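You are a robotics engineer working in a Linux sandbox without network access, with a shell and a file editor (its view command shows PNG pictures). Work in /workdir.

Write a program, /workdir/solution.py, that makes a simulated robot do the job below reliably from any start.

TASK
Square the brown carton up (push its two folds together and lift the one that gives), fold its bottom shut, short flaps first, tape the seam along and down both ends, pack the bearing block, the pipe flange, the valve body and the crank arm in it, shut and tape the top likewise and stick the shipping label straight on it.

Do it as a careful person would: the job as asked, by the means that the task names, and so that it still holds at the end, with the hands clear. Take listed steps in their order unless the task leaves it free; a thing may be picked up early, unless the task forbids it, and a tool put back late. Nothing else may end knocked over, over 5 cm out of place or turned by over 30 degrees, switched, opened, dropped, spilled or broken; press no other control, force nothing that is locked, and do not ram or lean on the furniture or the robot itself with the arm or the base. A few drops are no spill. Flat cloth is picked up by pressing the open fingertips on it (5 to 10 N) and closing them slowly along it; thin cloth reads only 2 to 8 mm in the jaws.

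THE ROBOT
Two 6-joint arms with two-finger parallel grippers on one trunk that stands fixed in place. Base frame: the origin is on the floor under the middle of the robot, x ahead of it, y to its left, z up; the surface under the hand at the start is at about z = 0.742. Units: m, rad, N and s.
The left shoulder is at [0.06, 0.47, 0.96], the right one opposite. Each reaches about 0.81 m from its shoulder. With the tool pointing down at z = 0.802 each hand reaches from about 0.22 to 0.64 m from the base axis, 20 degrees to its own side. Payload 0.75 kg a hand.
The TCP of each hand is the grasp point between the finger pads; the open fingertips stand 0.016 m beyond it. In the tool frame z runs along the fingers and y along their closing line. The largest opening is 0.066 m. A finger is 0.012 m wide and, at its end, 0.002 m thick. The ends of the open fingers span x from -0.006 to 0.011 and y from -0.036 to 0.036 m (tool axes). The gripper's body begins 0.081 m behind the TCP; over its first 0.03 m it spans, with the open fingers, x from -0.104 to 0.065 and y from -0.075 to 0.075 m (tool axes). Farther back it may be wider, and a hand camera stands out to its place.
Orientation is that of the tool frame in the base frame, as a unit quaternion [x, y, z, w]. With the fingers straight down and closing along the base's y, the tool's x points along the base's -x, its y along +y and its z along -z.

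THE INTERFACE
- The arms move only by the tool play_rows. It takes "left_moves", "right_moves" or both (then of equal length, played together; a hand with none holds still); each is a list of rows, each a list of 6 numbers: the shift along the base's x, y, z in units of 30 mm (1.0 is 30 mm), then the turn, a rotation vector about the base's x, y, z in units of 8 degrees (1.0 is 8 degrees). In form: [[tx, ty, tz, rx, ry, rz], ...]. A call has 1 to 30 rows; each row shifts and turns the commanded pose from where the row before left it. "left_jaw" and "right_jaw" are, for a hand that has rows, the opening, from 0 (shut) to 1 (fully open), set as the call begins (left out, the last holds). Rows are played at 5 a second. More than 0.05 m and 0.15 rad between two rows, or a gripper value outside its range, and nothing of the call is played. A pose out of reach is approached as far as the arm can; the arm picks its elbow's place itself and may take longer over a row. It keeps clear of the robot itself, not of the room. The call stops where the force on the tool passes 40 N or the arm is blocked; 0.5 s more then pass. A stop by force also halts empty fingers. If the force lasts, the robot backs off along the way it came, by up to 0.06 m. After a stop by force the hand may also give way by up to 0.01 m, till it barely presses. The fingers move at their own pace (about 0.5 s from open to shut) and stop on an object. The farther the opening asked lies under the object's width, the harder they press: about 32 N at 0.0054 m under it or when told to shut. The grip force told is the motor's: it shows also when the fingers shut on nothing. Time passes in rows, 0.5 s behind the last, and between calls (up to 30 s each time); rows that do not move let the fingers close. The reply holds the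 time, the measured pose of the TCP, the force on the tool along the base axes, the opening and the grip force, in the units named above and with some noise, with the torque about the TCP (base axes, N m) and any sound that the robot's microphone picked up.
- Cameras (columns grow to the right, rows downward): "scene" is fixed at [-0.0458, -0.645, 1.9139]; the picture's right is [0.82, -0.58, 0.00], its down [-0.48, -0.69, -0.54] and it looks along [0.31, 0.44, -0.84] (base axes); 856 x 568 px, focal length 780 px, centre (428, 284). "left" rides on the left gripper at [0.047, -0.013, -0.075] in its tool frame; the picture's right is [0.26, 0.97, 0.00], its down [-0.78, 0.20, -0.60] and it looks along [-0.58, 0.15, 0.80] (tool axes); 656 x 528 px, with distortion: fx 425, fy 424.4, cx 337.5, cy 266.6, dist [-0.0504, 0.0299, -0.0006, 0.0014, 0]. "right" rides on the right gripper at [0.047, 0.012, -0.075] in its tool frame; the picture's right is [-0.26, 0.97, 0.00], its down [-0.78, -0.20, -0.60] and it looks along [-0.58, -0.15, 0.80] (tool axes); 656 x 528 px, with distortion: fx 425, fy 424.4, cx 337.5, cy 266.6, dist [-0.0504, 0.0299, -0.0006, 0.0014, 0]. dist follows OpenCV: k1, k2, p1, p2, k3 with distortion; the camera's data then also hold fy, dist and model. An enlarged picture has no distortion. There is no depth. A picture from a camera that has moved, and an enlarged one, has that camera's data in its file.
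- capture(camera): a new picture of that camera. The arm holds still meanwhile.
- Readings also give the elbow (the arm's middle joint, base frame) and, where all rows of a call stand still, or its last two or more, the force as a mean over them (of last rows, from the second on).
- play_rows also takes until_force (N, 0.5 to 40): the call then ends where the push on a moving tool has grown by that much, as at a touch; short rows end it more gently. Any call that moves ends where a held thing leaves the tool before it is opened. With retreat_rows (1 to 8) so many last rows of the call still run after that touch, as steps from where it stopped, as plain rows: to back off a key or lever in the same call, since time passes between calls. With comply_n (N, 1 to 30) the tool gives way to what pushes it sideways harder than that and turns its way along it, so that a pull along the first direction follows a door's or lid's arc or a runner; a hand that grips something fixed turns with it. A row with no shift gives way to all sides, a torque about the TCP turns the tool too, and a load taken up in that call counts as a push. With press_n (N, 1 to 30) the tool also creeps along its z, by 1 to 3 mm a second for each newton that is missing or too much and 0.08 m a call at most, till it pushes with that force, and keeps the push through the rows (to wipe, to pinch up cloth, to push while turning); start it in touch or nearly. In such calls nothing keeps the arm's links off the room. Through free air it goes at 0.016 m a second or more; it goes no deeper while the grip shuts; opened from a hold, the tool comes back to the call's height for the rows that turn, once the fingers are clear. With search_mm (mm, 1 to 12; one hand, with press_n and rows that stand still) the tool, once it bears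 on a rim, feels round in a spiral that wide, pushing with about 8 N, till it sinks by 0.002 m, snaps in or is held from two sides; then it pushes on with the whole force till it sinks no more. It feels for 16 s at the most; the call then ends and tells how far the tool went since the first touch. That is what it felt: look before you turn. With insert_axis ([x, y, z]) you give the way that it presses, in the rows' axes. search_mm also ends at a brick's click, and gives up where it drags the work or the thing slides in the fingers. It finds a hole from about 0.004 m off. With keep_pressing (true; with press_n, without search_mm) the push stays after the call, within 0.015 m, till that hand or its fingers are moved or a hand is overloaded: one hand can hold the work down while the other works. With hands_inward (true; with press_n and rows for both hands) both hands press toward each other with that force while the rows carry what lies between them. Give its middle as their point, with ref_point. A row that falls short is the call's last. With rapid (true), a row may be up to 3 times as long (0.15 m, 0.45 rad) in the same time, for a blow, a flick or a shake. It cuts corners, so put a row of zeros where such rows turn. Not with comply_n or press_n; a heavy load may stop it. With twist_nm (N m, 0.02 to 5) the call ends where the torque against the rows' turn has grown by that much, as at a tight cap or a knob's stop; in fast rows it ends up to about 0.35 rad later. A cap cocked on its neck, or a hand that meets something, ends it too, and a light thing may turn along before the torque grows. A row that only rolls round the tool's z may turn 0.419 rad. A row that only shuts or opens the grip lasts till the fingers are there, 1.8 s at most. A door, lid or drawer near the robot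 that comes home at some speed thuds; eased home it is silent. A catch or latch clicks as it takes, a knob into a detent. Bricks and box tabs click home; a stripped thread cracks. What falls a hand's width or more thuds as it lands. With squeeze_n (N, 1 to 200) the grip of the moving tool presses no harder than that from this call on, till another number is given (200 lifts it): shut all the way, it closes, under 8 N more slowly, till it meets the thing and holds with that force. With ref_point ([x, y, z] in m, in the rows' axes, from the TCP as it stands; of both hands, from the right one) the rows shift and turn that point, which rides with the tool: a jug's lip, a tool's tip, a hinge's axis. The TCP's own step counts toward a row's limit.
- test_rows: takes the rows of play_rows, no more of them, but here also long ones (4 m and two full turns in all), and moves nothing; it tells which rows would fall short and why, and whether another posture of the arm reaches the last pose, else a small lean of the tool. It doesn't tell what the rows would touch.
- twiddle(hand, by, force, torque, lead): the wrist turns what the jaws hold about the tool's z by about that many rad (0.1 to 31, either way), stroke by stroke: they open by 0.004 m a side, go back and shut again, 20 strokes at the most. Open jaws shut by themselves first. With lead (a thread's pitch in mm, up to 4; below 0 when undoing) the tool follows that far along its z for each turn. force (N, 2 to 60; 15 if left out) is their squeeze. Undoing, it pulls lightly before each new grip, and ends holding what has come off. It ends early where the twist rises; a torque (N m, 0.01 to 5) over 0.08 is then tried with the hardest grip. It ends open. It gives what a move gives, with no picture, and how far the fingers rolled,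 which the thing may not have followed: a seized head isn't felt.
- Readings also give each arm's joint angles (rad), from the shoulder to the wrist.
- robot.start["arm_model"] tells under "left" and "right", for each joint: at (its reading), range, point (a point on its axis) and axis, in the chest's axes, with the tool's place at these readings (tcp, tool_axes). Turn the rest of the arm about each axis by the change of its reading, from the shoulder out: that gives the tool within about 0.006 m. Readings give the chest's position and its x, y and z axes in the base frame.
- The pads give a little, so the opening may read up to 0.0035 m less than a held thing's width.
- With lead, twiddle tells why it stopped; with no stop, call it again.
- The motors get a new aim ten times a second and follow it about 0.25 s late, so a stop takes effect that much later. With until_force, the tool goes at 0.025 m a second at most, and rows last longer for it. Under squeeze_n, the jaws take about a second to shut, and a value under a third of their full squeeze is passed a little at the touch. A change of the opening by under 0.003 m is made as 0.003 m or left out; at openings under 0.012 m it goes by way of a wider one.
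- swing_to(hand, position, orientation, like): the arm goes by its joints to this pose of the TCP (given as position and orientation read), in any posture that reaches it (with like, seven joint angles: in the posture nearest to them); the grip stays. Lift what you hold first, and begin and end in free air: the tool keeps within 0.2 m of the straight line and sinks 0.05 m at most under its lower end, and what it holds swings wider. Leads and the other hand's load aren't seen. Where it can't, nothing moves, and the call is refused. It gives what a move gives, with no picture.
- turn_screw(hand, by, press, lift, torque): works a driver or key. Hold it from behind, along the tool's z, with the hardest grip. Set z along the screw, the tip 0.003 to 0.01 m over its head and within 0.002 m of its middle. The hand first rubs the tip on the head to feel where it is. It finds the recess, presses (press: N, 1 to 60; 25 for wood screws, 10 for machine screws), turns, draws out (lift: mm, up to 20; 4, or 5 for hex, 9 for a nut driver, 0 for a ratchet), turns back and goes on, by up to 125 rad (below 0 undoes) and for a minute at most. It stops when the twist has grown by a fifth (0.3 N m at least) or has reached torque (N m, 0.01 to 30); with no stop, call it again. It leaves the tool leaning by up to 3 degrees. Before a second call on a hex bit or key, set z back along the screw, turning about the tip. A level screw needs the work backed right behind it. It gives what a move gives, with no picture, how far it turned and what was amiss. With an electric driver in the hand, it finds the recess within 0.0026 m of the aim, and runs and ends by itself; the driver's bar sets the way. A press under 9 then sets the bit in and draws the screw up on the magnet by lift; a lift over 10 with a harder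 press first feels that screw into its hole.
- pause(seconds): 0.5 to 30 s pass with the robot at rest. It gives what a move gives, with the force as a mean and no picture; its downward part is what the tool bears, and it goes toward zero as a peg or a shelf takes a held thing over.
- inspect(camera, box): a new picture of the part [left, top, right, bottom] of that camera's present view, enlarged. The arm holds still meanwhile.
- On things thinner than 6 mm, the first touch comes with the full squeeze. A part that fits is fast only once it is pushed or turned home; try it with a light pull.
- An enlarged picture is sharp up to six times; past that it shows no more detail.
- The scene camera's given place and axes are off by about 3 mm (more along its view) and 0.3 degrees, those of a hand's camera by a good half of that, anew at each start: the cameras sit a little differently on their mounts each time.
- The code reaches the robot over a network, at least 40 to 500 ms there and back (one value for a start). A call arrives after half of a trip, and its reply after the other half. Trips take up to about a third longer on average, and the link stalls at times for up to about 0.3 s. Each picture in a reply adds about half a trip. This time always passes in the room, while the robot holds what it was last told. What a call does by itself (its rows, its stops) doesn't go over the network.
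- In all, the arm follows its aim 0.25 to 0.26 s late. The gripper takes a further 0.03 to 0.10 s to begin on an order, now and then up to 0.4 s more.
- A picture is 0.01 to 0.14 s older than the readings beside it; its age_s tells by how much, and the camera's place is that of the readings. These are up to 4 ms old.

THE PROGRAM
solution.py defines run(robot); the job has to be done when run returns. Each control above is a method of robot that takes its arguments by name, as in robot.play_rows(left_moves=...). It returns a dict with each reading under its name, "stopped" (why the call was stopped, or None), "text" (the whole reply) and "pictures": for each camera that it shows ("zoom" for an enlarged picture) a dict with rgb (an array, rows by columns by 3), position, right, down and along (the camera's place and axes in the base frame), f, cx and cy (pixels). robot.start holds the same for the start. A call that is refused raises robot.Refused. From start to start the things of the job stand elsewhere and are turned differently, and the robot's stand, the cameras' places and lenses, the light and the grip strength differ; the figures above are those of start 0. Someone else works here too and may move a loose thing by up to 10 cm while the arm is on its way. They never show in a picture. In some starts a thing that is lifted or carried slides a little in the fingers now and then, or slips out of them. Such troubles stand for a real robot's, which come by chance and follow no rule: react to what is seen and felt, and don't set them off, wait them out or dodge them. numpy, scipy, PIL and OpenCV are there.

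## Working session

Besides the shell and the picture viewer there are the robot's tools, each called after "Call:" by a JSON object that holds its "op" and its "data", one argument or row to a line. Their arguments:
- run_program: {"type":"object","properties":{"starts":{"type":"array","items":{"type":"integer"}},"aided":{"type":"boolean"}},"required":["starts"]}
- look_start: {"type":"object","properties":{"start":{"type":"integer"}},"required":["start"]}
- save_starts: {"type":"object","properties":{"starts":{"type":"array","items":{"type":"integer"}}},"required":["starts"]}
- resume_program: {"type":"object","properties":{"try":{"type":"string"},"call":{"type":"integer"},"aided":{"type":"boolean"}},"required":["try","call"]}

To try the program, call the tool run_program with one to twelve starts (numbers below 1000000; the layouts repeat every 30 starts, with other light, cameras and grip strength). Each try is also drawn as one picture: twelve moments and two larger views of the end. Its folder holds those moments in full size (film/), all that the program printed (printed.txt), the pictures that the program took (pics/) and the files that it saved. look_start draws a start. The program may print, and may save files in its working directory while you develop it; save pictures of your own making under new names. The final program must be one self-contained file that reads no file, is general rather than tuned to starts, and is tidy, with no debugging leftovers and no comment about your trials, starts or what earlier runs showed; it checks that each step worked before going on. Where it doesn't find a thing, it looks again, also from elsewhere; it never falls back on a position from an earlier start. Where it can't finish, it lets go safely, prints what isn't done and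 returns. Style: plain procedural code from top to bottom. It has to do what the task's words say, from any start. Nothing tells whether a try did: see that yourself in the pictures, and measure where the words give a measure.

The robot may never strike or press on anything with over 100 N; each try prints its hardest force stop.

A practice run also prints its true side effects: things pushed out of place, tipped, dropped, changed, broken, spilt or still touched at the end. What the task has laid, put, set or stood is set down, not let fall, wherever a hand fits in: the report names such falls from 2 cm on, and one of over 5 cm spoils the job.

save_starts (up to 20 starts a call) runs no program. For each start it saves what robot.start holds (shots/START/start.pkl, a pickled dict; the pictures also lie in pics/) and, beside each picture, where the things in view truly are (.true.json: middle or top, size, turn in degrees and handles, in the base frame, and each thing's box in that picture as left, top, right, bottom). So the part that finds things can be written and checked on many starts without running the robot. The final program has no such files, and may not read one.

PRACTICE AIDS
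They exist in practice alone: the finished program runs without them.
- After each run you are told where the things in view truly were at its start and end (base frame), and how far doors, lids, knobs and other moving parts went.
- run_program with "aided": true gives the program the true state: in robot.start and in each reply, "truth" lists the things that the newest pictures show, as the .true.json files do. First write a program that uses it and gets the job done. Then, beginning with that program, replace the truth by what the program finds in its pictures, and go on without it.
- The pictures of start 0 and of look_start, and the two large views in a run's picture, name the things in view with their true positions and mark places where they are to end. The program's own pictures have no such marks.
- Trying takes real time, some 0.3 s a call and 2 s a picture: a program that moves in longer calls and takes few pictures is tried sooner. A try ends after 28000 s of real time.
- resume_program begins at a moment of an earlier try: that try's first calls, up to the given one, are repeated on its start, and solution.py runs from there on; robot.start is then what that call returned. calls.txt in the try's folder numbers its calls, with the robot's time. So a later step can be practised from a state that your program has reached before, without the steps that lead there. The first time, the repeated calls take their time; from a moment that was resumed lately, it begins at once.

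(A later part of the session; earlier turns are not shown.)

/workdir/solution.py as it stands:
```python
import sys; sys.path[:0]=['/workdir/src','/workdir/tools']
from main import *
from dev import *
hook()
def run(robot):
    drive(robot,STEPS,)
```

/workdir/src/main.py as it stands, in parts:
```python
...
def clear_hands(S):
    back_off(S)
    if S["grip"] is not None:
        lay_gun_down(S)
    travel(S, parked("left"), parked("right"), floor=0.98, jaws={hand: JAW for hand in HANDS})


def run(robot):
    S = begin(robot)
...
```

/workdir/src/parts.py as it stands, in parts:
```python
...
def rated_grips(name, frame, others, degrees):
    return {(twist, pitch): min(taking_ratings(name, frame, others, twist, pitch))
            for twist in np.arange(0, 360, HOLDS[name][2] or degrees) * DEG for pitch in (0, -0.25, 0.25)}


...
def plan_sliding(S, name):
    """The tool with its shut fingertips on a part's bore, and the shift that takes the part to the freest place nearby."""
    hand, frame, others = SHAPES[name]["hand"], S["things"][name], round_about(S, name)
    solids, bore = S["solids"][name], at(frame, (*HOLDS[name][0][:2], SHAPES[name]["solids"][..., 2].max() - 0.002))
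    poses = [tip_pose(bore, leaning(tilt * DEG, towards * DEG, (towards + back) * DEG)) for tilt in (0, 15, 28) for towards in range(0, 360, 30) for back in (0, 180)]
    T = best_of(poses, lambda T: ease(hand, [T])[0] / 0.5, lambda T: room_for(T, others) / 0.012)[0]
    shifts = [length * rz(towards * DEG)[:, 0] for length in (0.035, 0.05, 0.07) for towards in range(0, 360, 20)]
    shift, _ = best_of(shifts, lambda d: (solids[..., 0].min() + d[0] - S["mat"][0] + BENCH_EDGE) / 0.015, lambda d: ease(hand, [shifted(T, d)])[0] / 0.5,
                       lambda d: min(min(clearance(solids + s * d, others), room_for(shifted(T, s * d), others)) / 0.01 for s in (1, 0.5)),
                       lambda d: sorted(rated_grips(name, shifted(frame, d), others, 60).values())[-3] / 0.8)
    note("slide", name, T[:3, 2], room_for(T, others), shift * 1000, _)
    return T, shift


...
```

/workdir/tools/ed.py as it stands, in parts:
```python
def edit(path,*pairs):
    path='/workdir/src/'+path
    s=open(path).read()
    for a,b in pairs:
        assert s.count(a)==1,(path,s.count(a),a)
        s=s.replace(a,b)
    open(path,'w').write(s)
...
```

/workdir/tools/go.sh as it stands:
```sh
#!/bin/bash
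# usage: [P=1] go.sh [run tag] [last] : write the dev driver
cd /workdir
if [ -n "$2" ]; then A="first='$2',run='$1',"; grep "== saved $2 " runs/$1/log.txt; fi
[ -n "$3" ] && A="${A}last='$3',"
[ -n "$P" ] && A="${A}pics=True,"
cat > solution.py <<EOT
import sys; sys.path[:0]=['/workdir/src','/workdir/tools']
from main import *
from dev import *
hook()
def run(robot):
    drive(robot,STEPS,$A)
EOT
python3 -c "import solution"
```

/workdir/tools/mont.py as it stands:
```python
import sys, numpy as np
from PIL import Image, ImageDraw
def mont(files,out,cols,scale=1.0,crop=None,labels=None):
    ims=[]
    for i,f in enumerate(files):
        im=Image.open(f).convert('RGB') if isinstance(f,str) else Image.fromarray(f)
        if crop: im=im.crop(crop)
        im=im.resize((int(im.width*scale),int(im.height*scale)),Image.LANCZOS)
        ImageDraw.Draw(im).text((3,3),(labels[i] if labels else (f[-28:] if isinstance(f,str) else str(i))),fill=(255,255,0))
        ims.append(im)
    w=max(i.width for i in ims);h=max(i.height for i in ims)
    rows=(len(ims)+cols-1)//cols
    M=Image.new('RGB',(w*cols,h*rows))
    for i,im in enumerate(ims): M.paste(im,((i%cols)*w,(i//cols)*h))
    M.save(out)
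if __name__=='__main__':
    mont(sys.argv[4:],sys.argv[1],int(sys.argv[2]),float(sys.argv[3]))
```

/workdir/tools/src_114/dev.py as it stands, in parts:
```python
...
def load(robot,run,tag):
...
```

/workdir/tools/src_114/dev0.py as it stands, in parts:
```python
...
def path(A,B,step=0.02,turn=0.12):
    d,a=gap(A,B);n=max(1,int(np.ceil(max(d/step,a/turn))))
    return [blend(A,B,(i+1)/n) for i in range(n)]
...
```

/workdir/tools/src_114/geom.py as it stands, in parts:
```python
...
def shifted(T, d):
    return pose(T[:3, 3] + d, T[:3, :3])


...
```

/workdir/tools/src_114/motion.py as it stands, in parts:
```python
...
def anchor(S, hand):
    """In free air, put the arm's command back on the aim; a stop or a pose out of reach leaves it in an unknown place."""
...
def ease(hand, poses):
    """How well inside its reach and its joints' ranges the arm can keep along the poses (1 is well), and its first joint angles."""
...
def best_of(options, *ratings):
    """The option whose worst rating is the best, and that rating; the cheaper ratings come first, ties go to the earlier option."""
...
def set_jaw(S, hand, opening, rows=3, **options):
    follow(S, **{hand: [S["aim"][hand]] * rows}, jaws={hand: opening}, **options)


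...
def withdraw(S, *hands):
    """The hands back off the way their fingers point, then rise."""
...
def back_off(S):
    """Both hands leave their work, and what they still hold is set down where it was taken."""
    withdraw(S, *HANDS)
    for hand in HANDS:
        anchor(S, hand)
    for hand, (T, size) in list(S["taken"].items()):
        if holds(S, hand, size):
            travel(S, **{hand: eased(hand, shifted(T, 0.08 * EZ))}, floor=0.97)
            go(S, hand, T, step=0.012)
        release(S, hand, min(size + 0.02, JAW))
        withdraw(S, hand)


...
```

```bash
cd /workdir && cat > /tmp/e.py <<'EOF'
import sys; sys.path.insert(0,'/workdir/tools')
from ed import *
edit('motion.py',('''    withdraw(S, *HANDS)
    for hand in HANDS:
        anchor(S, hand)
''','''    if S["grip"] is not None:
        set_jaw(S, "right", 0.0, 2, squeeze_n=200)
    withdraw(S, *HANDS)
    for hand in HANDS:
        anchor(S, hand)
'''))
edit('parts.py',('    shift, _ = best_of(shifts, lambda d: (solids[..., 0].min() + d[0] - S["mat"][0] + BENCH_EDGE) / 0.015, lambda d: ease(hand, [shifted(T, d)])[0] / 0.5,\n                       lambda d: min(min(','    shift = best_of(shifts, lambda d: (solids[..., 0].min() + d[0] - S["mat"][0] + BENCH_EDGE) / 0.015, lambda d: ease(hand, [shifted(T, d)])[0] / 0.5,\n                    lambda d: min(min('),
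('''                       lambda d: sorted(rated_grips(name, shifted(frame, d), others, 60).values())[-3] / 0.8)''','''                    lambda d: sorted(rated_grips(name, shifted(frame, d), others, 60).values())[-3] / 0.8)[0]'''),('shift * 1000, _)','shift * 1000)'))
EOF
python3 /tmp/e.py; P=1 tools/go.sh 115_start105 open
```

```text
== saved open call 438 t 797.5
```

Call:
{"op": "resume_program", "data": {
  "try": "115_start105",
  "call": 438,
  "aided": true
}}

```text
start 105: the program ran to its end; ended at 1563 s after 464 calls; force stops 0; side effects: none; picture: runs/116_start105/film.png
truly, at the start (base frame, m): brown carton middle [0.404, -0.089, 0.744], turned -55.0 degrees; bearing block middle [0.323, 0.258, 0.754], turned 107.0 degrees; brown carton inside top [0.367, -0.114, 0.82], turned -55.0 degrees; pipe flange middle [0.304, -0.331, 0.756], turned 169.0 degrees; crank arm middle [0.332, -0.436, 0.752], turned 93.0 degrees; shipping label middle [0.405, 0.26, 0.815], turned -92.0 degrees; brown carton left top flap middle [0.453, -0.011, 0.75], turned to 0.0 degrees (shut 90.0, open 0.0); brown carton left wall middle [0.383, -0.06, 0.75], turned to 2.0 degrees (shut 90.0, open 0.0); label feeder middle [0.431, 0.259, 0.777], turned -92.0 degrees; brown carton left bottom flap middle [0.314, -0.109, 0.75], turned to 0.0 degrees (shut 90.0, open 0.0); brown carton front bottom flap middle [0.331, -0.14, 0.744], turned to 0.0 degrees (shut 90.0, open 0.0); brown carton front top flap middle [0.476, -0.037, 0.744], turned to 0.0 degrees (shut 90.0, open 0.0); brown carton back bottom flap middle [0.418, -0.262, 0.753], turned to 0.0 degrees (shut 90.0, open 0.0); brown carton back wall middle [0.49, -0.211, 0.753], turned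 to 178.0 degrees (shut 90.0, open 0.0); brown carton back top flap middle [0.563, -0.16, 0.753], turned to 0.0 degrees (shut 90.0, open 0.0); red tape gun middle [0.532, -0.377, 0.769], turned 13.0 degrees
truly, at the end (base frame, m): brown carton middle [0.382, 0.035, 0.794], turned -26.0 degrees; shipping label middle [0.37, -0.005, 0.847], turned -116.0 degrees; label feeder middle [0.431, 0.259, 0.777], turned -92.0 degrees; brown carton back wall middle [0.32, -0.106, 0.794], turned to 92.1 degrees (shut 90.0, open 0.0); red tape gun middle [0.525, -0.358, 0.769], turned 29.0 degrees; brown carton back top flap middle [0.337, -0.071, 0.845], turned to 89.7 degrees (shut 90.0, open 0.0); brown carton right top flap middle [0.417, -0.069, 0.841], turned to 90.0 degrees (shut 90.0, open 0.0); brown carton right wall middle [0.452, -0.084, 0.794], turned to 87.9 degrees (shut 90.0, open 0.0); brown carton left top flap middle [0.286, -0.002, 0.841], turned to 90.0 degrees (shut 90.0, open 0.0); brown carton front top flap middle [0.366, 0.0, 0.845], turned to 90.3 degrees (shut 90.0, open 0.0); brown carton left wall middle [0.251, 0.013, 0.794], turned to 87.9 degrees (shut 90.0, open 0.0)
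truly, parts that move: brown carton left top flap turns from 90 (shut) to 0 (open) degrees: 0 at the start, 0 to 138.7 on the way, 90 at the end; brown carton left wall turns from 90 (shut) to 0 (open) degrees: 2 at the start, 2 to 135 on the way, 87.9 at the end; brown carton left bottom flap turns from 90 (shut) to 0 (open) degrees: 0 at the start, 0 to 150.2 on the way, 89.7 at the end; brown carton front bottom flap turns from 90 (shut) to 0 (open) degrees: 0 at the start, -4.1 to 90.3 on the way, 90 at the end; brown carton front top flap turns from 90 (shut) to 0 (open) degrees: 0 at the start, -83.1 to 90.3 on the way, 90.3 at the end; brown carton back bottom flap turns from 90 (shut) to 0 (open) degrees: 0 at the start, -2.2 to 90.4 on the way, 90 at the end; brown carton back wall turns from 90 (shut) to 0 (open) degrees: 178 at the start, 45 to 178 on the way, 92.1 at the end; brown carton back top flap turns from 90 (shut) to 0 (open) degrees: 0 at the start, -80.9 to 90.3 on the way, 89.7 at the end
```

```bash
cd /workdir; ls -l --time-style=full-iso runs/116_start105/{solution.py,log.txt,state_*} | awk '{print $7,$9}'; head -22 runs/116_start105/log.txt | cut -c1-220; python3 tools/mont.py /tmp/m.png 2 0.6 runs/116_start105/s_001_slid.png runs/116_start105/s_*_end.png
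```

```text
09:17:53.802967717 runs/116_start105/log.txt
08:53:42.915951557 runs/116_start105/solution.py
09:17:47.484206822 runs/116_start105/state_label.pkl
09:07:29.175497063 runs/116_start105/state_packed.pkl
09:08:40.666336088 runs/116_start105/state_short2.pkl
09:15:01.879848783 runs/116_start105/state_tape2.pkl
spot bearing block [0.3255, 0.2596, 1.8206] 0.9263 1.0
climbed -0.526
pack plan bearing block [90.0, 4.921] [-43.6274, -26.2119] [185.2684, -16.3356, 5.3483] [0.0, 0.0, 3.2, 3.2, -0.3] [-0.5, -0.3, 2.0, 3.7] [1.8, -0.3, 3.3]
slide bearing block [0.4695, 0.0, -0.8829] 0.0119 [-12.1554, 68.9365, 0.0]
bear 0 L 0.0 0.0 -5.0 | 2.0 1.0 1.5 R 0.0 0.0 0.0 | 1.5 0.6 -1.1 [0.387, 0.052, 0.794] -25.0 90 ftf=-43 ktf=-42 lw=87
bear 1 L 0.3 0.8 -4.6 | 0.9 0.6 2.1 R 0.0 0.0 0.0 | 1.6 0.6 -1.0 [0.387, 0.052, 0.794] -25.0 90 ftf=-43 ktf=-42 lw=87
bear 2 L 0.2 1.7 -3.8 | 0.7 -2.7 1.9 R 0.0 0.0 0.0 | 1.6 0.7 -1.0 [0.387, 0.052, 0.794] -25.0 90 ftf=-43 ktf=-42 lw=87
bear 3 L 0.3 1.9 -3.3 | 0.6 -1.8 1.9 R 0.0 0.0 0.0 | 1.7 0.8 -1.0 [0.387, 0.052, 0.794] -25.0 90 ftf=-43 ktf=-42 lw=87
bear 4 L 0.3 2.3 -2.7 | 0.7 -2.6 1.6 R 0.0 0.0 0.0 | 1.7 0.9 -0.9 [0.387, 0.052, 0.794] -25.0 90 ftf=-43 ktf=-42 lw=87
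slid [0.387, 0.052, 0.794] -25.0 90 ftf=-43 ktf=-42 lw=87
spot bearing block [0.3158, 0.33, 1.9388] 0.9535 1.0
climbed 0.7807
pack plan bearing block [0.0, 4.1169] [-47.7924, -29.9093] [0.9454, -11.2403, 2.5303] [1.3, 1.1, 2.5, 3.0, 1.1] [1.5, 0.8, 1.9, 3.8] [1.7, 1.0, 2.6]
still there bearing block 0.8988 [0.0008, 0.003]
lifted [-2.1411, 1.8769, -1.5381, -3.0748, 5.0689, 2.7519] 0.0403
set down [0.1863, -0.8754, 2.6857] [-0.1863, 0.8754, -4.6857, 1.7898, -2.9248, 4.1499] 0.0403
shares [0.84]
carton is upright [0.3567, -0.0185] [65.1, 92.2, -41.9, 0.9, -43.2, 0.8] 0.84
over [-0.0582, 0.0419, 0.3421]
spot bearing block [0.3027, -0.0265, -0.4242] 0.9258 1.0
packed bearing block [-47.2506, -29.8439, 0.0]
spot pipe flange [0.2992, -0.3294, -0.1794] 0.9641 1.0
```

View /tmp/m.png

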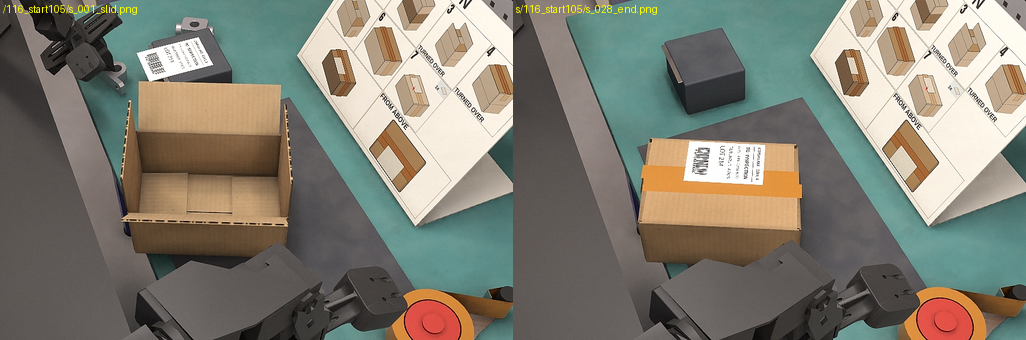

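```bash
cd /workdir && cat > /tmp/q.py <<'EOF'
import re,glob,pickle,numpy as np
lay=pickle.load(open('tools/layouts.pkl','rb'))
for d in sorted(glob.glob('runs/1[01]*')):
    try: L=open(d+'/log.txt').read().split('\n')
    except: continue
    st=int(d.split('start')[1]);out=[];plan={};seen={}
    for l in L:
        m=re.match(r'spot (bearing block|pipe flange|valve body|crank arm|label|tape gun) (\[.*?\]) (\S+) (\S+)',l)
        if m and float(m[3])+float(m[4])>1.35:
            p=np.array(eval(m[2]));n=m[1]
            if n in seen and n not in plan and n!='label':
                dd=np.hypot(*(p-seen[n])[:2])
                if dd>(.035 if n=='tape gun' else .012): out.append(f'{n} moved {dd*1000:.0f}')
            seen[n]=p
        m=re.match(r'pack plan (\w+ \w+) (?:\S+ )?(\[.*?\]) (\[.*?\])',l)
        if m:
            p=np.array(eval(m[3]));plan[m[1]]=p*(1000 if abs(p).max()<1 else 1)
        m=re.match(r'packed (\w+ \w+) (\[.*?\])',l)
        if m and m[1] in plan:
            dd=np.hypot(*(np.array(eval(m[2]))[:2]-plan[m[1]]))
            if dd>8: out.append(f'{m[1]} off plan {dd:.0f}')
        m=re.match(r'set down (\[.*?\])',l)
        if m and abs(eval(m[1])[2])>5: out.append('set down z %.0f'%eval(m[1])[2])
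        m=re.match(r'grip (\[.*?\]) (\[.*?\]) (\S+) (\S+)',l)
        if m and (np.abs(eval(m[1])).max()>6.5 or float(m[4])<.45): out.append('grip %s %s'%(np.round(eval(m[1])),m[4]))
        if l.startswith('!!'): out.append(l[3:90].replace('trouble ','').replace('the arms were stopped in ',''))
        if l.startswith('odd heard'): out.append(l[4:40])
    if out: print(d[5:],'; '.join(out)[:420])
EOF
python3 /tmp/q.py
```

```text
Traceback (most recent call last):
  File "/tmp/q.py", line 25, in <module>
    if m and (np.abs(eval(m[1])).max()>6.5 or float(m[4])<.45): out.append('grip %s %s'%(np.round(eval(m[1])),m[4]))
                                              ~~~~~^^^^^^
ValueError: could not convert string to float: '[[3.0,'
```

```bash
cd /workdir && sed -i 's/(\\S+) (\\S+)'"'"',l)\n        if m and (np/X/; s/m=re.match(r.grip (.*$/m=re.match(r"grip (\\[.*?\\]) (\\[.*?\\]) (\\S+) ([0-9.]+)$",l)/' /tmp/q.py && python3 /tmp/q.py && cp /tmp/q.py tools/odd.py
```

```text
100_start30 valve body off plan 10; set down z -7
100_start32 the crank arm isn't in the jaws; the crank arm isn't in the jaws; the crank arm isn't in the jaws; the crank arm isn't in the jaws; FAILED packed Trouble("the crank arm isn't in the carton") 
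100_start33 the tape gun doesn't stay in the hand; the tape gun doesn't stay in the hand; the tape gun doesn't stay in the hand; FAILED tape1 Trouble("the seam isn't taped from end to end") 
100_start34 FAILED short1 Trouble("the short flaps don't stay in") 
102_start45 set down z -8
102_start51 the fingers don't feel both short flaps bent in; row 23 (right hand): the arm was blocked; the commande; row 2 (right hand): the arm was blocked; the commanded; row 26 (right hand): the arm was blocked; the commande; row 2 (right hand): the arm was blocked; the commanded; row 26 (right hand): the arm was blocked; the commande; row 3 (right hand): the arm was blocked; the commanded; row 24 (right hand): the arm was bl
102_start52 the fingers don't feel both short flaps bent in; row 19 (right hand): the arm was blocked; the commande; row 15 (right hand): the force on the tool passed its ; row 11 (right hand): the arm was blocked; the commande; row 9 (right hand): the force on the tool passed its l; row 7 (right hand): the arm was blocked; the commanded; row 13 (right hand): the force on the tool passed its ; row 11 (right hand): the arm was bl
102_start54 valve body off plan 9
103_start64 FAILED tape1 Trouble("the long flaps don't shut") 
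105_start64 valve body off plan 9
105_start65 set down z -7
105_start87 the tape doesn't come off the roll
105_start89 the valve body has been moved; the valve body has been moved; the valve body has been moved; the valve body has been moved; FAILED packed Trouble("the valve body isn't in the carton") 
107_start66 set down z -7; the label isn't in the jaws; the label isn't in the jaws; the label isn't in the jaws; FAILED label Trouble("the label isn't straight on the carton") 
107_start67 the bearing block can't be found; the bearing block can't be found; the bearing block can't be found; FAILED packed Trouble("the bearing block isn't in the carton") 
107_start69 set down z -9; row 9 (right hand): the held thing left the tool; the ; the tape gun has slipped out of the hand; tape gun moved 46; tape gun moved 49
107_start70 the tape doesn't come off the roll
107_start72 valve body off plan 9; set down z -7
107_start73 set down z -6
109_start74 set down z -8
109_start76 grip [-9. -2. -2.] 0.5197; set down z -9
109_start77 set down z -12; row 5 (right hand): the force on the tool passed its l; row 6 (right hand): the force on the tool passed its l; row 5 (right hand): the force on the tool passed its l; row 5 (right hand): the force on the tool passed its l; FAILED tape2 Trouble("the long flaps don't shut") 
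109_start78 set down z -6
109_start79 set down z -7
109_start80 the tape doesn't come off the roll; set down z -6
109_start83 the tape doesn't come off the roll; set down z -5
109_start85 the fingers didn't get down into the carton; the fingers didn't get down into the carton; FAILED short1 Trouble("the short flaps don't stay in") 
109_start86 set down z -8
109_start88 pipe flange off plan 15; set down z -5; crank arm off plan 9; row 5 (right hand): the force on the tool passed its l
111_start80 the tape doesn't come off the roll; the tape doesn't come off the roll
115_start105 row 1 (left hand): the force on the tool passed its li; row 3 (left hand): the force on the tool passed its li; row 1 (left hand): the force on the tool passed its li; row 1 (left hand): the force on the tool passed its li; FAILED packed Trouble("the bearing block isn't in the carton") 
115_start107 set down z -7
115_start110 row 10 (right hand): the held thing left the tool; the; grip [9. 0. 3.] 0.3894; row 1 (right hand): the force on the tool passed its l; row 3 (right hand): the held thing left the tool; the ; set down z -6
115_start111 grip [-7. -1. -1.] 0.5672; set down z -7
115_start114 set down z 9
115_start115 set down z -5
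115_start118 pipe flange off plan 12; set down z -5
115_start94 set down z -5
115_start95 set down z 6; set down z -8
115_start97 set down z -8
116_start105 set down z -10
```

```bash
cd /workdir && cat > /tmp/q.py <<'EOF'
import re,glob,pickle,numpy as np
lay=pickle.load(open('tools/layouts.pkl','rb'))
N={'label':'shipping label','tape gun':'red tape gun'}
cnt=0
for d in sorted(glob.glob('runs/1[01]*')):
    try: L=open(d+'/log.txt').read().split('\n')
    except: continue
    if not L[0].startswith(('guess','anchor')): continue
    cnt+=1
    st=int(d.split('start')[1]);out=[];seen={};T=lay[st%30]
    for l in L:
        m=re.match(r'spot (bearing block|pipe flange|valve body|crank arm|label|tape gun) (\[.*?\]) (\S+) (\S+)',l)
        if m and float(m[3])+float(m[4])>1.35 and m[1] not in seen:
            p=np.array(eval(m[2]));n=m[1];seen[n]=1;t=T.get(N.get(n,n))
            if t:
                dd=np.hypot(*(p[:2]-t['centre'][:2]))
                if dd>.012: out.append(f'{n} {dd*1000:.0f}')
        m=re.match(r'calibrated (\[.*?\])',l)
        if m:
            t=T.get('brown carton') or T['carton'];dd=np.hypot(*(np.array(eval(m[1]))[:2]-t['centre'][:2]))
            if dd>.008: out.append(f'carton {dd*1000:.0f}')
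    n=sum(l.startswith('lifted 0.') for l in L); sq=sum(l.startswith('squared') for l in L); dr=sum(l.startswith('dragged') for l in L)
    if n>1 or sq>1 or dr>1: out.append(f'lifts {n} squarings {sq} drags {dr}')
    if out: print(d[5:],'; '.join(out)[:420])
print(cnt)
EOF
python3 /tmp/q.py
```

```text
102_start45 lifts 1 squarings 1 drags 3
102_start51 lifts 1 squarings 1 drags 2
103_start64 carton 9
105_start64 carton 9
105_start87 crank arm 12
105_start89 bearing block 13; valve body 14; label 16
107_start67 lifts 1 squarings 1 drags 2
107_start71 lifts 3 squarings 1 drags 0
109_start85 lifts 1 squarings 1 drags 3
115_start105 lifts 1 squarings 1 drags 3
115_start111 lifts 1 squarings 1 drags 2
115_start115 lifts 1 squarings 1 drags 2
115_start97 lifts 1 squarings 1 drags 2
41
```

```bash
cd /workdir && tools/go.sh "" ""
```

```text
(no output)
```

Call:
{"op": "run_program", "data": {
  "starts": [120,122,126,128,129,130,131,132,133,134,136,138],
  "aided": true
}}

```text
start 120: the program ran to its end; ended at 1506 s after 834 calls; force stops 0; side effects: none; picture: runs/117_start120/film.png
truly, at the start (base frame, m): brown carton middle [0.445, 0.017, 0.744], turned -87.0 degrees; bearing block middle [0.39, 0.24, 0.754], turned 95.0 degrees; brown carton inside top [0.401, 0.015, 0.82], turned -87.0 degrees; pipe flange middle [0.354, -0.331, 0.756], turned -84.0 degrees; valve body middle [0.444, 0.35, 0.757], turned -10.0 degrees; crank arm middle [0.36, -0.424, 0.752], turned 10.0 degrees; shipping label middle [0.546, 0.272, 0.815], turned -98.0 degrees; brown carton back bottom flap middle [0.364, -0.137, 0.753], turned to 0.0 degrees (shut 90.0, open 0.0); label feeder middle [0.572, 0.268, 0.777], turned -98.0 degrees;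 brown carton back wall middle [0.453, -0.132, 0.753], turned to 178.0 degrees (shut 90.0, open 0.0); brown carton left wall middle [0.444, 0.052, 0.75], turned to 2.0 degrees (shut 90.0, open 0.0); brown carton left bottom flap middle [0.359, 0.048, 0.75], turned to 0.0 degrees (shut 90.0, open 0.0); brown carton front bottom flap middle [0.357, 0.013, 0.744], turned to 0.0 degrees (shut 90.0, open 0.0); brown carton left top flap middle [0.528, 0.057, 0.75], turned to 0.0 degrees (shut 90.0, open 0.0); brown carton back top flap middle [0.542, -0.128, 0.753], turned to 0.0 degrees (shut 90.0, open 0.0); brown carton front top flap middle [0.534, 0.022, 0.744], turned to 0.0 degrees (shut 90.0, open 0.0)
truly, at the end (base frame, m): brown carton middle [0.428, 0.027, 0.794], turned -25.0 degrees; shipping label middle [0.412, -0.011, 0.847], turned -116.0 degrees; brown carton back wall middle [0.365, -0.113, 0.794], turned to 91.3 degrees (shut 90.0, open 0.0); brown carton back top flap middle [0.382, -0.079, 0.845], turned to 89.8 degrees (shut 90.0, open 0.0); label feeder middle [0.572, 0.268, 0.777], turned -98.0 degrees; brown carton right top flap middle [0.463, -0.075, 0.841], turned to 89.9 degrees (shut 90.0, open 0.0); red tape gun middle [0.587, -0.407, 0.769], turned -12.0 degrees; brown carton left top flap middle [0.331, -0.011, 0.841], turned to 89.9 degrees (shut 90.0, open 0.0); brown carton right wall middle [0.498, -0.091, 0.794], turned to 88.7 degrees (shut 90.0, open 0.0); brown carton left wall middle [0.296, 0.005, 0.794], turned to 88.7 degrees (shut 90.0, open 0.0); brown carton front top flap middle [0.412, -0.007, 0.845], turned to 90.2 degrees (shut 90.0, open 0.0)
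truly, parts that move: brown carton back bottom flap turns from 90 (shut) to 0 (open) degrees: 0 at the start, -1.6 to 90.4 on the way, 90 at the end; brown carton back wall turns from 90 (shut) to 0 (open) degrees: 178 at the start, 45 to 178 on the way, 91.3 at the end; brown carton left wall turns from 90 (shut) to 0 (open) degrees: 2 at the start, 2 to 135 on the way, 88.7 at the end; brown carton left bottom flap turns from 90 (shut) to 0 (open) degrees: 0 at the start, 0 to 145.2 on the way, 89.7 at the end; brown carton front bottom flap turns from 90 (shut) to 0 (open) degrees: 0 at the start, -1.7 to 90.3 on the way, 90 at the end; brown carton left top flap turns from 90 (shut) to 0 (open) degrees: 0 at the start, 0 to 138.7 on the way, 89.9 at the end; brown carton back top flap turns from 90 (shut) to 0 (open) degrees: 0 at the start, -78.3 to 90.3 on the way, 89.8 at the end; brown carton front top flap turns from 90 (shut) to 0 (open) degrees: 0 at the start, -82.4 to 90.3 on the way, 90.2 at the end

start 122: the program ran to its end; ended at 604 s after 353 calls; force stops 0; side effects: none; picture: runs/117_start122/film.png
truly, at the start (base frame, m): brown carton middle [0.43, 0.025, 0.744], turned -90.0 degrees; bearing block middle [0.435, 0.369, 0.754], turned -28.0 degrees; brown carton inside top [0.385, 0.025, 0.82], turned -90.0 degrees; pipe flange middle [0.273, -0.281, 0.757], turned -61.0 degrees; valve body middle [0.286, 0.367, 0.757], turned -24.0 degrees; crank arm middle [0.311, -0.532, 0.752], turned -16.0 degrees; shipping label middle [0.45, 0.26, 0.815], turned -90.0 degrees; brown carton back bottom flap middle [0.341, -0.125, 0.753], turned to 0.0 degrees (shut 90.0, open 0.0); brown carton back wall middle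 [0.43, -0.125, 0.753], turned to 178.0 degrees (shut 90.0, open 0.0); brown carton back top flap middle [0.519, -0.125, 0.753], turned to 0.0 degrees (shut 90.0, open 0.0); brown carton front bottom flap middle [0.341, 0.025, 0.744], turned to 0.0 degrees (shut 90.0, open 0.0); brown carton left bottom flap middle [0.345, 0.06, 0.75], turned to 0.0 degrees (shut 90.0, open 0.0); brown carton left wall middle [0.43, 0.06, 0.75], turned to 2.0 degrees (shut 90.0, open 0.0); brown carton front top flap middle [0.519, 0.025, 0.744], turned to 0.0 degrees (shut 90.0, open 0.0); label feeder middle [0.476, 0.26, 0.777], turned -90.0 degrees; red tape gun middle [0.519, -0.376, 0.769], turned 10.0 degrees
truly, at the end (base frame, m): brown carton middle [0.604, -0.165, 0.897], turned -129.0 degrees; bearing block middle [0.435, 0.369, 0.754], turned -28.0 degrees; pipe flange middle [0.273, -0.281, 0.757], turned -61.0 degrees; valve body middle [0.286, 0.367, 0.757], turned -24.0 degrees; crank arm middle [0.311, -0.532, 0.752], turned -16.0 degrees; shipping label middle [0.448, 0.263, 0.815], turned -92.0 degrees; brown carton right top flap middle [0.465, -0.201, 0.823], turned to 0.0 degrees (shut 90.0, open 0.0); brown carton front top flap middle [0.536, -0.109, 0.898], turned to -0.4 degrees (shut 90.0, open 0.0); brown carton right wall middle [0.53, -0.254, 0.821], turned to 87.4 degrees (shut 90.0, open 0.0); label feeder middle [0.474, 0.262, 0.777], turned -92.0 degrees; brown carton right bottom flap middle [0.591, -0.255, 0.819], turned to 90.0 degrees (shut 90.0, open 0.0); brown carton front bottom flap middle [0.643, -0.197, 0.858], turned to 90.3 degrees (shut 90.0, open 0.0); red tape gun middle [0.513, -0.364, 0.769], turned 26.0 degrees; brown carton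 left top flap middle [0.606, -0.028, 0.82], turned to -0.0 degrees (shut 90.0, open 0.0)
truly, parts that move: brown carton back bottom flap turns from 90 (shut) to 0 (open) degrees: 0 at the start, 0 to 90.3 on the way, 89.9 at the end; brown carton back wall turns from 90 (shut) to 0 (open) degrees: 178 at the start, 45 to 178 on the way, 92.6 at the end; brown carton back top flap turns from 90 (shut) to 0 (open) degrees: 0 at the start, 0 to 3 on the way, 1.1 at the end; brown carton front bottom flap turns from 90 (shut) to 0 (open) degrees: 0 at the start, 0 to 90.3 on the way, 90.3 at the end; brown carton left bottom flap turns from 90 (shut) to 0 (open) degrees: 0 at the start, 0 to 146.7 on the way, 90 at the end; brown carton left wall turns from 90 (shut) to 0 (open) degrees: 2 at the start, 2 to 135 on the way, 87.4 at the end; brown carton front top flap turns from 90 (shut) to 0 (open) degrees: 0 at the start, -2.9 to 1.7 on the way, -0.4 at the end; brown carton left top flap turns from 90 (shut) to 0 (open) degrees: 0 at the start, 0 to 0 on the way, -0 at the end
FAILED tape1 Trouble("the carton can't be made out")

start 126: the program ran to its end; ended at 1445 s after 824 calls; force stops 0; side effects: none; picture: runs/117_start126/film.png
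truly, at the start (base frame, m): brown carton middle [0.364, -0.015, 0.744], turned -77.0 degrees; bearing block middle [0.341, 0.403, 0.754], turned -120.0 degrees; brown carton inside top [0.32, -0.025, 0.82], turned -77.0 degrees; pipe flange middle [0.247, -0.413, 0.756], turned 89.0 degrees; valve body middle [0.475, 0.383, 0.757], turned -3.0 degrees; crank arm middle [0.309, -0.544, 0.752], turned -86.0 degrees; shipping label middle [0.363, 0.257, 0.815], turned -91.0 degrees; brown carton back wall middle [0.397, -0.161, 0.753], turned to 178.0 degrees (shut 90.0, open 0.0); brown carton back bottom flap middle [0.311, -0.181, 0.753], turned to 0.0 degrees (shut 90.0, open 0.0); brown carton back top flap middle [0.484, -0.141, 0.753], turned to 0.0 degrees (shut 90.0, open 0.0); label feeder middle [0.389, 0.256, 0.777], turned -91.0 degrees; brown carton front bottom flap middle [0.277, -0.035, 0.744], turned to 0.0 degrees (shut 90.0, open 0.0); brown carton left wall middle [0.356, 0.019, 0.75], turned to 2.0 degrees (shut 90.0, open 0.0); red tape gun middle [0.455, -0.39, 0.769], turned 7.0 degrees; brown carton left bottom flap middle [0.273, 0.0, 0.75], turned to 0.0 degrees (shut 90.0, open 0.0); brown carton front top flap middle [0.451, 0.005, 0.744], turned to 0.0 degrees (shut 90.0, open 0.0)
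truly, at the end (base frame, m): brown carton middle [0.389, 0.05, 0.794], turned -25.0 degrees; shipping label middle [0.373, 0.015, 0.847], turned -115.0 degrees; label feeder middle [0.389, 0.256, 0.777], turned -91.0 degrees; red tape gun middle [0.465, -0.404, 0.769], turned -11.0 degrees; brown carton back wall middle [0.326, -0.09, 0.794], turned to 90.8 degrees (shut 90.0, open 0.0); brown carton back top flap middle [0.342, -0.055, 0.845], turned to 89.7 degrees (shut 90.0, open 0.0); brown carton right top flap middle [0.424, -0.051, 0.841], turned to 90.0 degrees (shut 90.0, open 0.0); brown carton left top flap middle [0.291, 0.012, 0.841], turned to 90.0 degrees (shut 90.0, open 0.0); brown carton left wall middle [0.256, 0.027, 0.794], turned to 89.2 degrees (shut 90.0, open 0.0); brown carton front top flap middle [0.373, 0.016, 0.845], turned to 90.3 degrees (shut 90.0, open 0.0); brown carton right wall middle [0.459, -0.067, 0.794], turned to 89.2 degrees (shut 90.0, open 0.0)
truly, parts that move: brown carton back wall turns from 90 (shut) to 0 (open) degrees: 178 at the start, 45 to 178 on the way, 90.8 at the end; brown carton back bottom flap turns from 90 (shut) to 0 (open) degrees: 0 at the start, -1.6 to 90.3 on the way, 90 at the end; brown carton back top flap turns from 90 (shut) to 0 (open) degrees: 0 at the start, -80.6 to 90.3 on the way, 89.7 at the end; brown carton front bottom flap turns from 90 (shut) to 0 (open) degrees: 0 at the start, -1.5 to 90.3 on the way, 90 at the end; brown carton left wall turns from 90 (shut) to 0 (open) degrees: 2 at the start, 2 to 135 on the way, 89.2 at the end; brown carton left bottom flap turns from 90 (shut) to 0 (open) degrees: 0 at the start, 0 to 142.1 on the way, 89.7 at the end; brown carton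 front top flap turns from 90 (shut) to 0 (open) degrees: 0 at the start, -83.9 to 90.3 on the way, 90.3 at the end; brown carton left top flap turns from 90 (shut) to 0 (open) degrees: 0 at the start, 0 to 138.6 on the way, 90 at the end

start 128: the program ran to its end; ended at 1463 s after 842 calls; force stops 0; side effects: none; picture: runs/117_start128/film.png
truly, at the start (base frame, m): brown carton middle [0.447, 0.015, 0.744], turned -75.0 degrees; bearing block middle [0.4, 0.297, 0.754], turned 110.0 degrees; brown carton inside top [0.404, 0.003, 0.82], turned -75.0 degrees; pipe flange middle [0.323, -0.298, 0.757], turned 79.0 degrees; valve body middle [0.474, 0.313, 0.757], turned -98.0 degrees; crank arm middle [0.445, -0.506, 0.752], turned -4.0 degrees; shipping label middle [0.586, 0.265, 0.815], turned -107.0 degrees; brown carton left wall middle [0.438, 0.049, 0.75], turned to 2.0 degrees (shut 90.0, open 0.0); brown carton left bottom flap middle [0.356, 0.027, 0.75], turned to 0.0 degrees (shut 90.0, open 0.0); brown carton back bottom flap middle [0.4, -0.153, 0.753], turned to 0.0 degrees (shut 90.0, open 0.0); brown carton left top flap middle [0.52, 0.07, 0.75], turned to 0.0 degrees (shut 90.0, open 0.0); brown carton right bottom flap middle [0.412, -0.186, 0.746], turned to -0.0 degrees (shut 90.0, open 0.0); brown carton front bottom flap middle [0.361, -0.008, 0.744], turned to 0.0 degrees (shut 90.0, open 0.0); brown carton front top flap middle [0.533, 0.037, 0.744], turned to 0.0 degrees (shut 90.0, open 0.0); brown carton back wall middle [0.485, -0.13, 0.753], turned to 178.0 degrees (shut 90.0, open 0.0); brown carton right wall middle [0.494, -0.164, 0.746], turned to 2.0 degrees (shut 90.0, open 0.0)
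truly, at the end (base frame, m): brown carton middle [0.431, 0.055, 0.794], turned -26.0 degrees; shipping label middle [0.42, 0.019, 0.847], turned -115.0 degrees; red tape gun middle [0.539, -0.367, 0.769], turned 26.0 degrees; brown carton back wall middle [0.37, -0.086, 0.794], turned to 92.4 degrees (shut 90.0, open 0.0); brown carton back top flap middle [0.387, -0.052, 0.845], turned to 89.6 degrees (shut 90.0, open 0.0); brown carton left top flap middle [0.335, 0.018, 0.841], turned to 90.0 degrees (shut 90.0, open 0.0); brown carton left wall middle [0.3, 0.033, 0.794], turned to 87.6 degrees (shut 90.0, open 0.0); brown carton right top flap middle [0.467, -0.049, 0.841], turned to 90.0 degrees (shut 90.0, open 0.0); brown carton front top flap middle [0.415, 0.021, 0.845], turned to 90.3 degrees (shut 90.0, open 0.0); label feeder middle [0.611, 0.258, 0.777], turned -107.0 degrees
truly, parts that move: brown carton left wall turns from 90 (shut) to 0 (open) degrees: 2 at the start, 2 to 135 on the way, 87.6 at the end; brown carton left bottom flap turns from 90 (shut) to 0 (open) degrees: 0 at the start, 0 to 151.3 on the way, 89.7 at the end; brown carton back bottom flap turns from 90 (shut) to 0 (open) degrees: 0 at the start, -1.5 to 90.3 on the way, 90 at the end; brown carton left top flap turns from 90 (shut) to 0 (open) degrees: 0 at the start, 0 to 145 on the way, 90 at the end; brown carton right bottom flap turns from 90 (shut) to 0 (open) degrees: -0 at the start, -0 to 145 on the way, 89.7 at the end; brown carton front bottom flap turns from 90 (shut) to 0 (open) degrees: 0 at the start, -1.8 to 90.3 on the way, 90 at the end; brown carton front top flap turns from 90 (shut) to 0 (open) degrees: 0 at the start, -83.5 to 90.3 on the way, 90.3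 at the end; brown carton back wall turns from 90 (shut) to 0 (open) degrees: 178 at the start, 45 to 178 on the way, 92.4 at the end

start 129: the program ran to its end; ended at 1285 s after 857 calls; force stops 0; side effects: none; picture: runs/117_start129/film.png
truly, at the start (base frame, m): brown carton middle [0.405, 0.058, 0.744], turned -66.0 degrees; bearing block middle [0.249, 0.287, 0.754], turned -5.0 degrees; brown carton inside top [0.365, 0.04, 0.82], turned -66.0 degrees; pipe flange middle [0.269, -0.305, 0.756], turned -87.0 degrees; valve body middle [0.26, 0.481, 0.757], turned -19.0 degrees; crank arm middle [0.251, -0.424, 0.752], turned 101.0 degrees; shipping label middle [0.399, 0.354, 0.815], turned -61.0 degrees; label feeder middle [0.422, 0.367, 0.777], turned -61.0 degrees; brown carton front bottom flap middle [0.324, 0.022, 0.744], turned to 0.0 degrees (shut 90.0, open 0.0); brown carton back bottom flap middle [0.385, -0.115, 0.753], turned to 0.0 degrees (shut 90.0, open 0.0); brown carton left bottom flap middle [0.314, 0.055, 0.75], turned to 0.0 degrees (shut 90.0, open 0.0); brown carton right bottom flap middle [0.403, -0.146, 0.746], turned to -0.0 degrees (shut 90.0, open 0.0); brown carton left top flap middle [0.469, 0.124, 0.75], turned to 0.0 degrees (shut 90.0, open 0.0); brown carton left wall middle [0.391, 0.09, 0.75], turned to 2.0 degrees (shut 90.0, open 0.0); brown carton back wall middle [0.467, -0.079, 0.753], turned to 178.0 degrees (shut 90.0, open 0.0); brown carton right wall middle [0.481, -0.111, 0.746], turned to 2.0 degrees (shut 90.0, open 0.0)
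truly, at the end (base frame, m): brown carton middle [0.384, 0.053, 0.794], turned -26.0 degrees; shipping label middle [0.368, 0.014, 0.847], turned -116.0 degrees; label feeder middle [0.422, 0.367, 0.777], turned -61.0 degrees; red tape gun middle [0.478, -0.338, 0.769], turned -3.0 degrees; brown carton back wall middle [0.32, -0.086, 0.794], turned to 91.1 degrees (shut 90.0, open 0.0); brown carton back top flap middle [0.336, -0.052, 0.845], turned to 89.9 degrees (shut 90.0, open 0.0); brown carton right top flap middle [0.418, -0.049, 0.841], turned to 90.0 degrees (shut 90.0, open 0.0); brown carton left top flap middle [0.286, 0.016, 0.841], turned to 90.0 degrees (shut 90.0, open 0.0); brown carton left wall middle [0.251, 0.032, 0.794], turned to 88.9 degrees (shut 90.0, open 0.0); brown carton front top flap middle [0.367, 0.019, 0.845], turned to 90.3 degrees (shut 90.0, open 0.0); brown carton right wall middle [0.453, -0.065, 0.794], turned to 88.9 degrees (shut 90.0, open 0.0); brown carton back bottom flap middle [0.336, -0.052, 0.744], turned to 90.0 degrees (shut 90.0, open 0.0)
truly, parts that move: brown carton front bottom flap turns from 90 (shut) to 0 (open) degrees: 0 at the start, 0 to 90.3 on the way, 90 at the end; brown carton back bottom flap turns from 90 (shut) to 0 (open) degrees: 0 at the start, -0.1 to 90.3 on the way, 90 at the end; brown carton left bottom flap turns from 90 (shut) to 0 (open) degrees: 0 at the start, 0 to 149.6 on the way, 89.7 at the end; brown carton right bottom flap turns from 90 (shut) to 0 (open) degrees: -0 at the start, -0 to 144.7 on the way, 89.7 at the end; brown carton left top flap turns from 90 (shut) to 0 (open) degrees: 0 at the start, 0 to 140.5 on the way, 90 at the end; brown carton left wall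 turns from 90 (shut) to 0 (open) degrees: 2 at the start, 2 to 135 on the way, 88.9 at the end; brown carton back wall turns from 90 (shut) to 0 (open) degrees: 178 at the start, 45 to 178 on the way, 91.1 at the end; brown carton right wall turns from 90 (shut) to 0 (open) degrees: 2 at the start, 2 to 135 on the way, 88.9 at the end

start 130: the program ran to its end; ended at 1388 s after 849 calls; force stops 0; side effects: none; picture: runs/117_start130/film.png
truly, at the start (base frame, m): brown carton middle [0.451, -0.015, 0.744], turned -98.0 degrees; bearing block middle [0.311, 0.298, 0.754], turned -55.0 degrees; brown carton inside top [0.407, -0.009, 0.82], turned -98.0 degrees; pipe flange middle [0.369, -0.335, 0.756], turned -72.0 degrees; valve body middle [0.467, 0.424, 0.757], turned -148.0 degrees; crank arm middle [0.383, -0.446, 0.752], turned -105.0 degrees; shipping label middle [0.486, 0.296, 0.815], turned -102.0 degrees; label feeder middle [0.512, 0.29, 0.777], turned -102.0 degrees; brown carton back bottom flap middle [0.342, -0.151, 0.753], turned to 0.0 degrees (shut 90.0, open 0.0); brown carton left bottom flap middle [0.372, 0.032, 0.75], turned to 0.0 degrees (shut 90.0, open 0.0); brown carton front bottom flap middle [0.363, -0.003, 0.744], turned to 0.0 degrees (shut 90.0, open 0.0); brown carton right bottom flap middle [0.341, -0.186, 0.746], turned to -0.0 degrees (shut 90.0, open 0.0); brown carton left wall middle [0.456, 0.02, 0.75], turned to 2.0 degrees (shut 90.0, open 0.0); brown carton back wall middle [0.43, -0.164, 0.753], turned to 178.0 degrees (shut 90.0, open 0.0); brown carton right wall middle [0.425, -0.199, 0.746], turned to 2.0 degrees (shut 90.0, open 0.0); brown carton left top flap middle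 [0.54, 0.008, 0.75], turned to 0.0 degrees (shut 90.0, open 0.0)
truly, at the end (base frame, m): brown carton middle [0.433, 0.038, 0.794], turned -24.0 degrees; shipping label middle [0.418, -0.001, 0.847], turned -114.0 degrees; label feeder middle [0.512, 0.29, 0.777], turned -102.0 degrees; brown carton back wall middle [0.374, -0.104, 0.794], turned to 91.4 degrees (shut 90.0, open 0.0); brown carton back top flap middle [0.39, -0.069, 0.845], turned to 89.8 degrees (shut 90.0, open 0.0); red tape gun middle [0.585, -0.403, 0.769], turned -11.0 degrees; brown carton right top flap middle [0.471, -0.064, 0.841], turned to 90.0 degrees (shut 90.0, open 0.0); brown carton left top flap middle [0.337, -0.002, 0.841], turned to 90.0 degrees (shut 90.0, open 0.0); brown carton left wall middle [0.302, 0.013, 0.794], turned to 88.6 degrees (shut 90.0, open 0.0); brown carton right wall middle [0.506, -0.078, 0.794], turned to 88.6 degrees (shut 90.0, open 0.0)
truly, parts that move: brown carton back bottom flap turns from 90 (shut) to 0 (open) degrees: 0 at the start, -1.5 to 90.4 on the way, 90 at the end; brown carton left bottom flap turns from 90 (shut) to 0 (open) degrees: 0 at the start, 0 to 147.1 on the way, 89.7 at the end; brown carton front bottom flap turns from 90 (shut) to 0 (open) degrees: 0 at the start, -0.7 to 90.3 on the way, 90 at the end; brown carton right bottom flap turns from 90 (shut) to 0 (open) degrees: -0 at the start, -0 to 143.4 on the way, 89.7 at the end; brown carton left wall turns from 90 (shut) to 0 (open) degrees: 2 at the start, 2 to 135 on the way, 88.6 at the end; brown carton back wall turns from 90 (shut) to 0 (open) degrees: 178 at the start, 45 to 178 on the way, 91.4 at the end; brown carton right wall turns from 90 (shut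) to 0 (open) degrees: 2 at the start, 2 to 135 on the way, 88.6 at the end; brown carton left top flap turns from 90 (shut) to 0 (open) degrees: 0 at the start, 0 to 138.8 on the way, 90 at the end

start 131: the program ran to its end; ended at 1343 s after 820 calls; force stops 0; side effects: none; picture: runs/117_start131/film.png
truly, at the start (base frame, m): brown carton middle [0.452, 0.031, 0.744], turned -83.0 degrees; bearing block middle [0.321, 0.299, 0.754], turned -111.0 degrees; brown carton inside top [0.408, 0.025, 0.82], turned -83.0 degrees; pipe flange middle [0.295, -0.279, 0.756], turned 125.0 degrees; valve body middle [0.31, 0.403, 0.757], turned -81.0 degrees; crank arm middle [0.292, -0.432, 0.752], turned 30.0 degrees; shipping label middle [0.475, 0.347, 0.815], turned -100.0 degrees; label feeder middle [0.501, 0.343, 0.777], turned -100.0 degrees; brown carton back bottom flap middle [0.383, -0.129, 0.753], turned to 0.0 degrees (shut 90.0, open 0.0); brown carton left wall middle [0.448, 0.065, 0.75], turned to 2.0 degrees (shut 90.0, open 0.0); brown carton left bottom flap middle [0.364, 0.055, 0.75], turned to 0.0 degrees (shut 90.0, open 0.0); brown carton back wall middle [0.471, -0.118, 0.753], turned to 178.0 degrees (shut 90.0, open 0.0); brown carton front bottom flap middle [0.364, 0.02, 0.744], turned to 0.0 degrees (shut 90.0, open 0.0); brown carton left top flap middle [0.532, 0.076, 0.75], turned to 0.0 degrees (shut 90.0, open 0.0); brown carton front top flap middle [0.54, 0.042, 0.744], turned to 0.0 degrees (shut 90.0, open 0.0); brown carton back top flap middle [0.559, -0.107, 0.753], turned to 0.0 degrees (shut 90.0, open 0.0)
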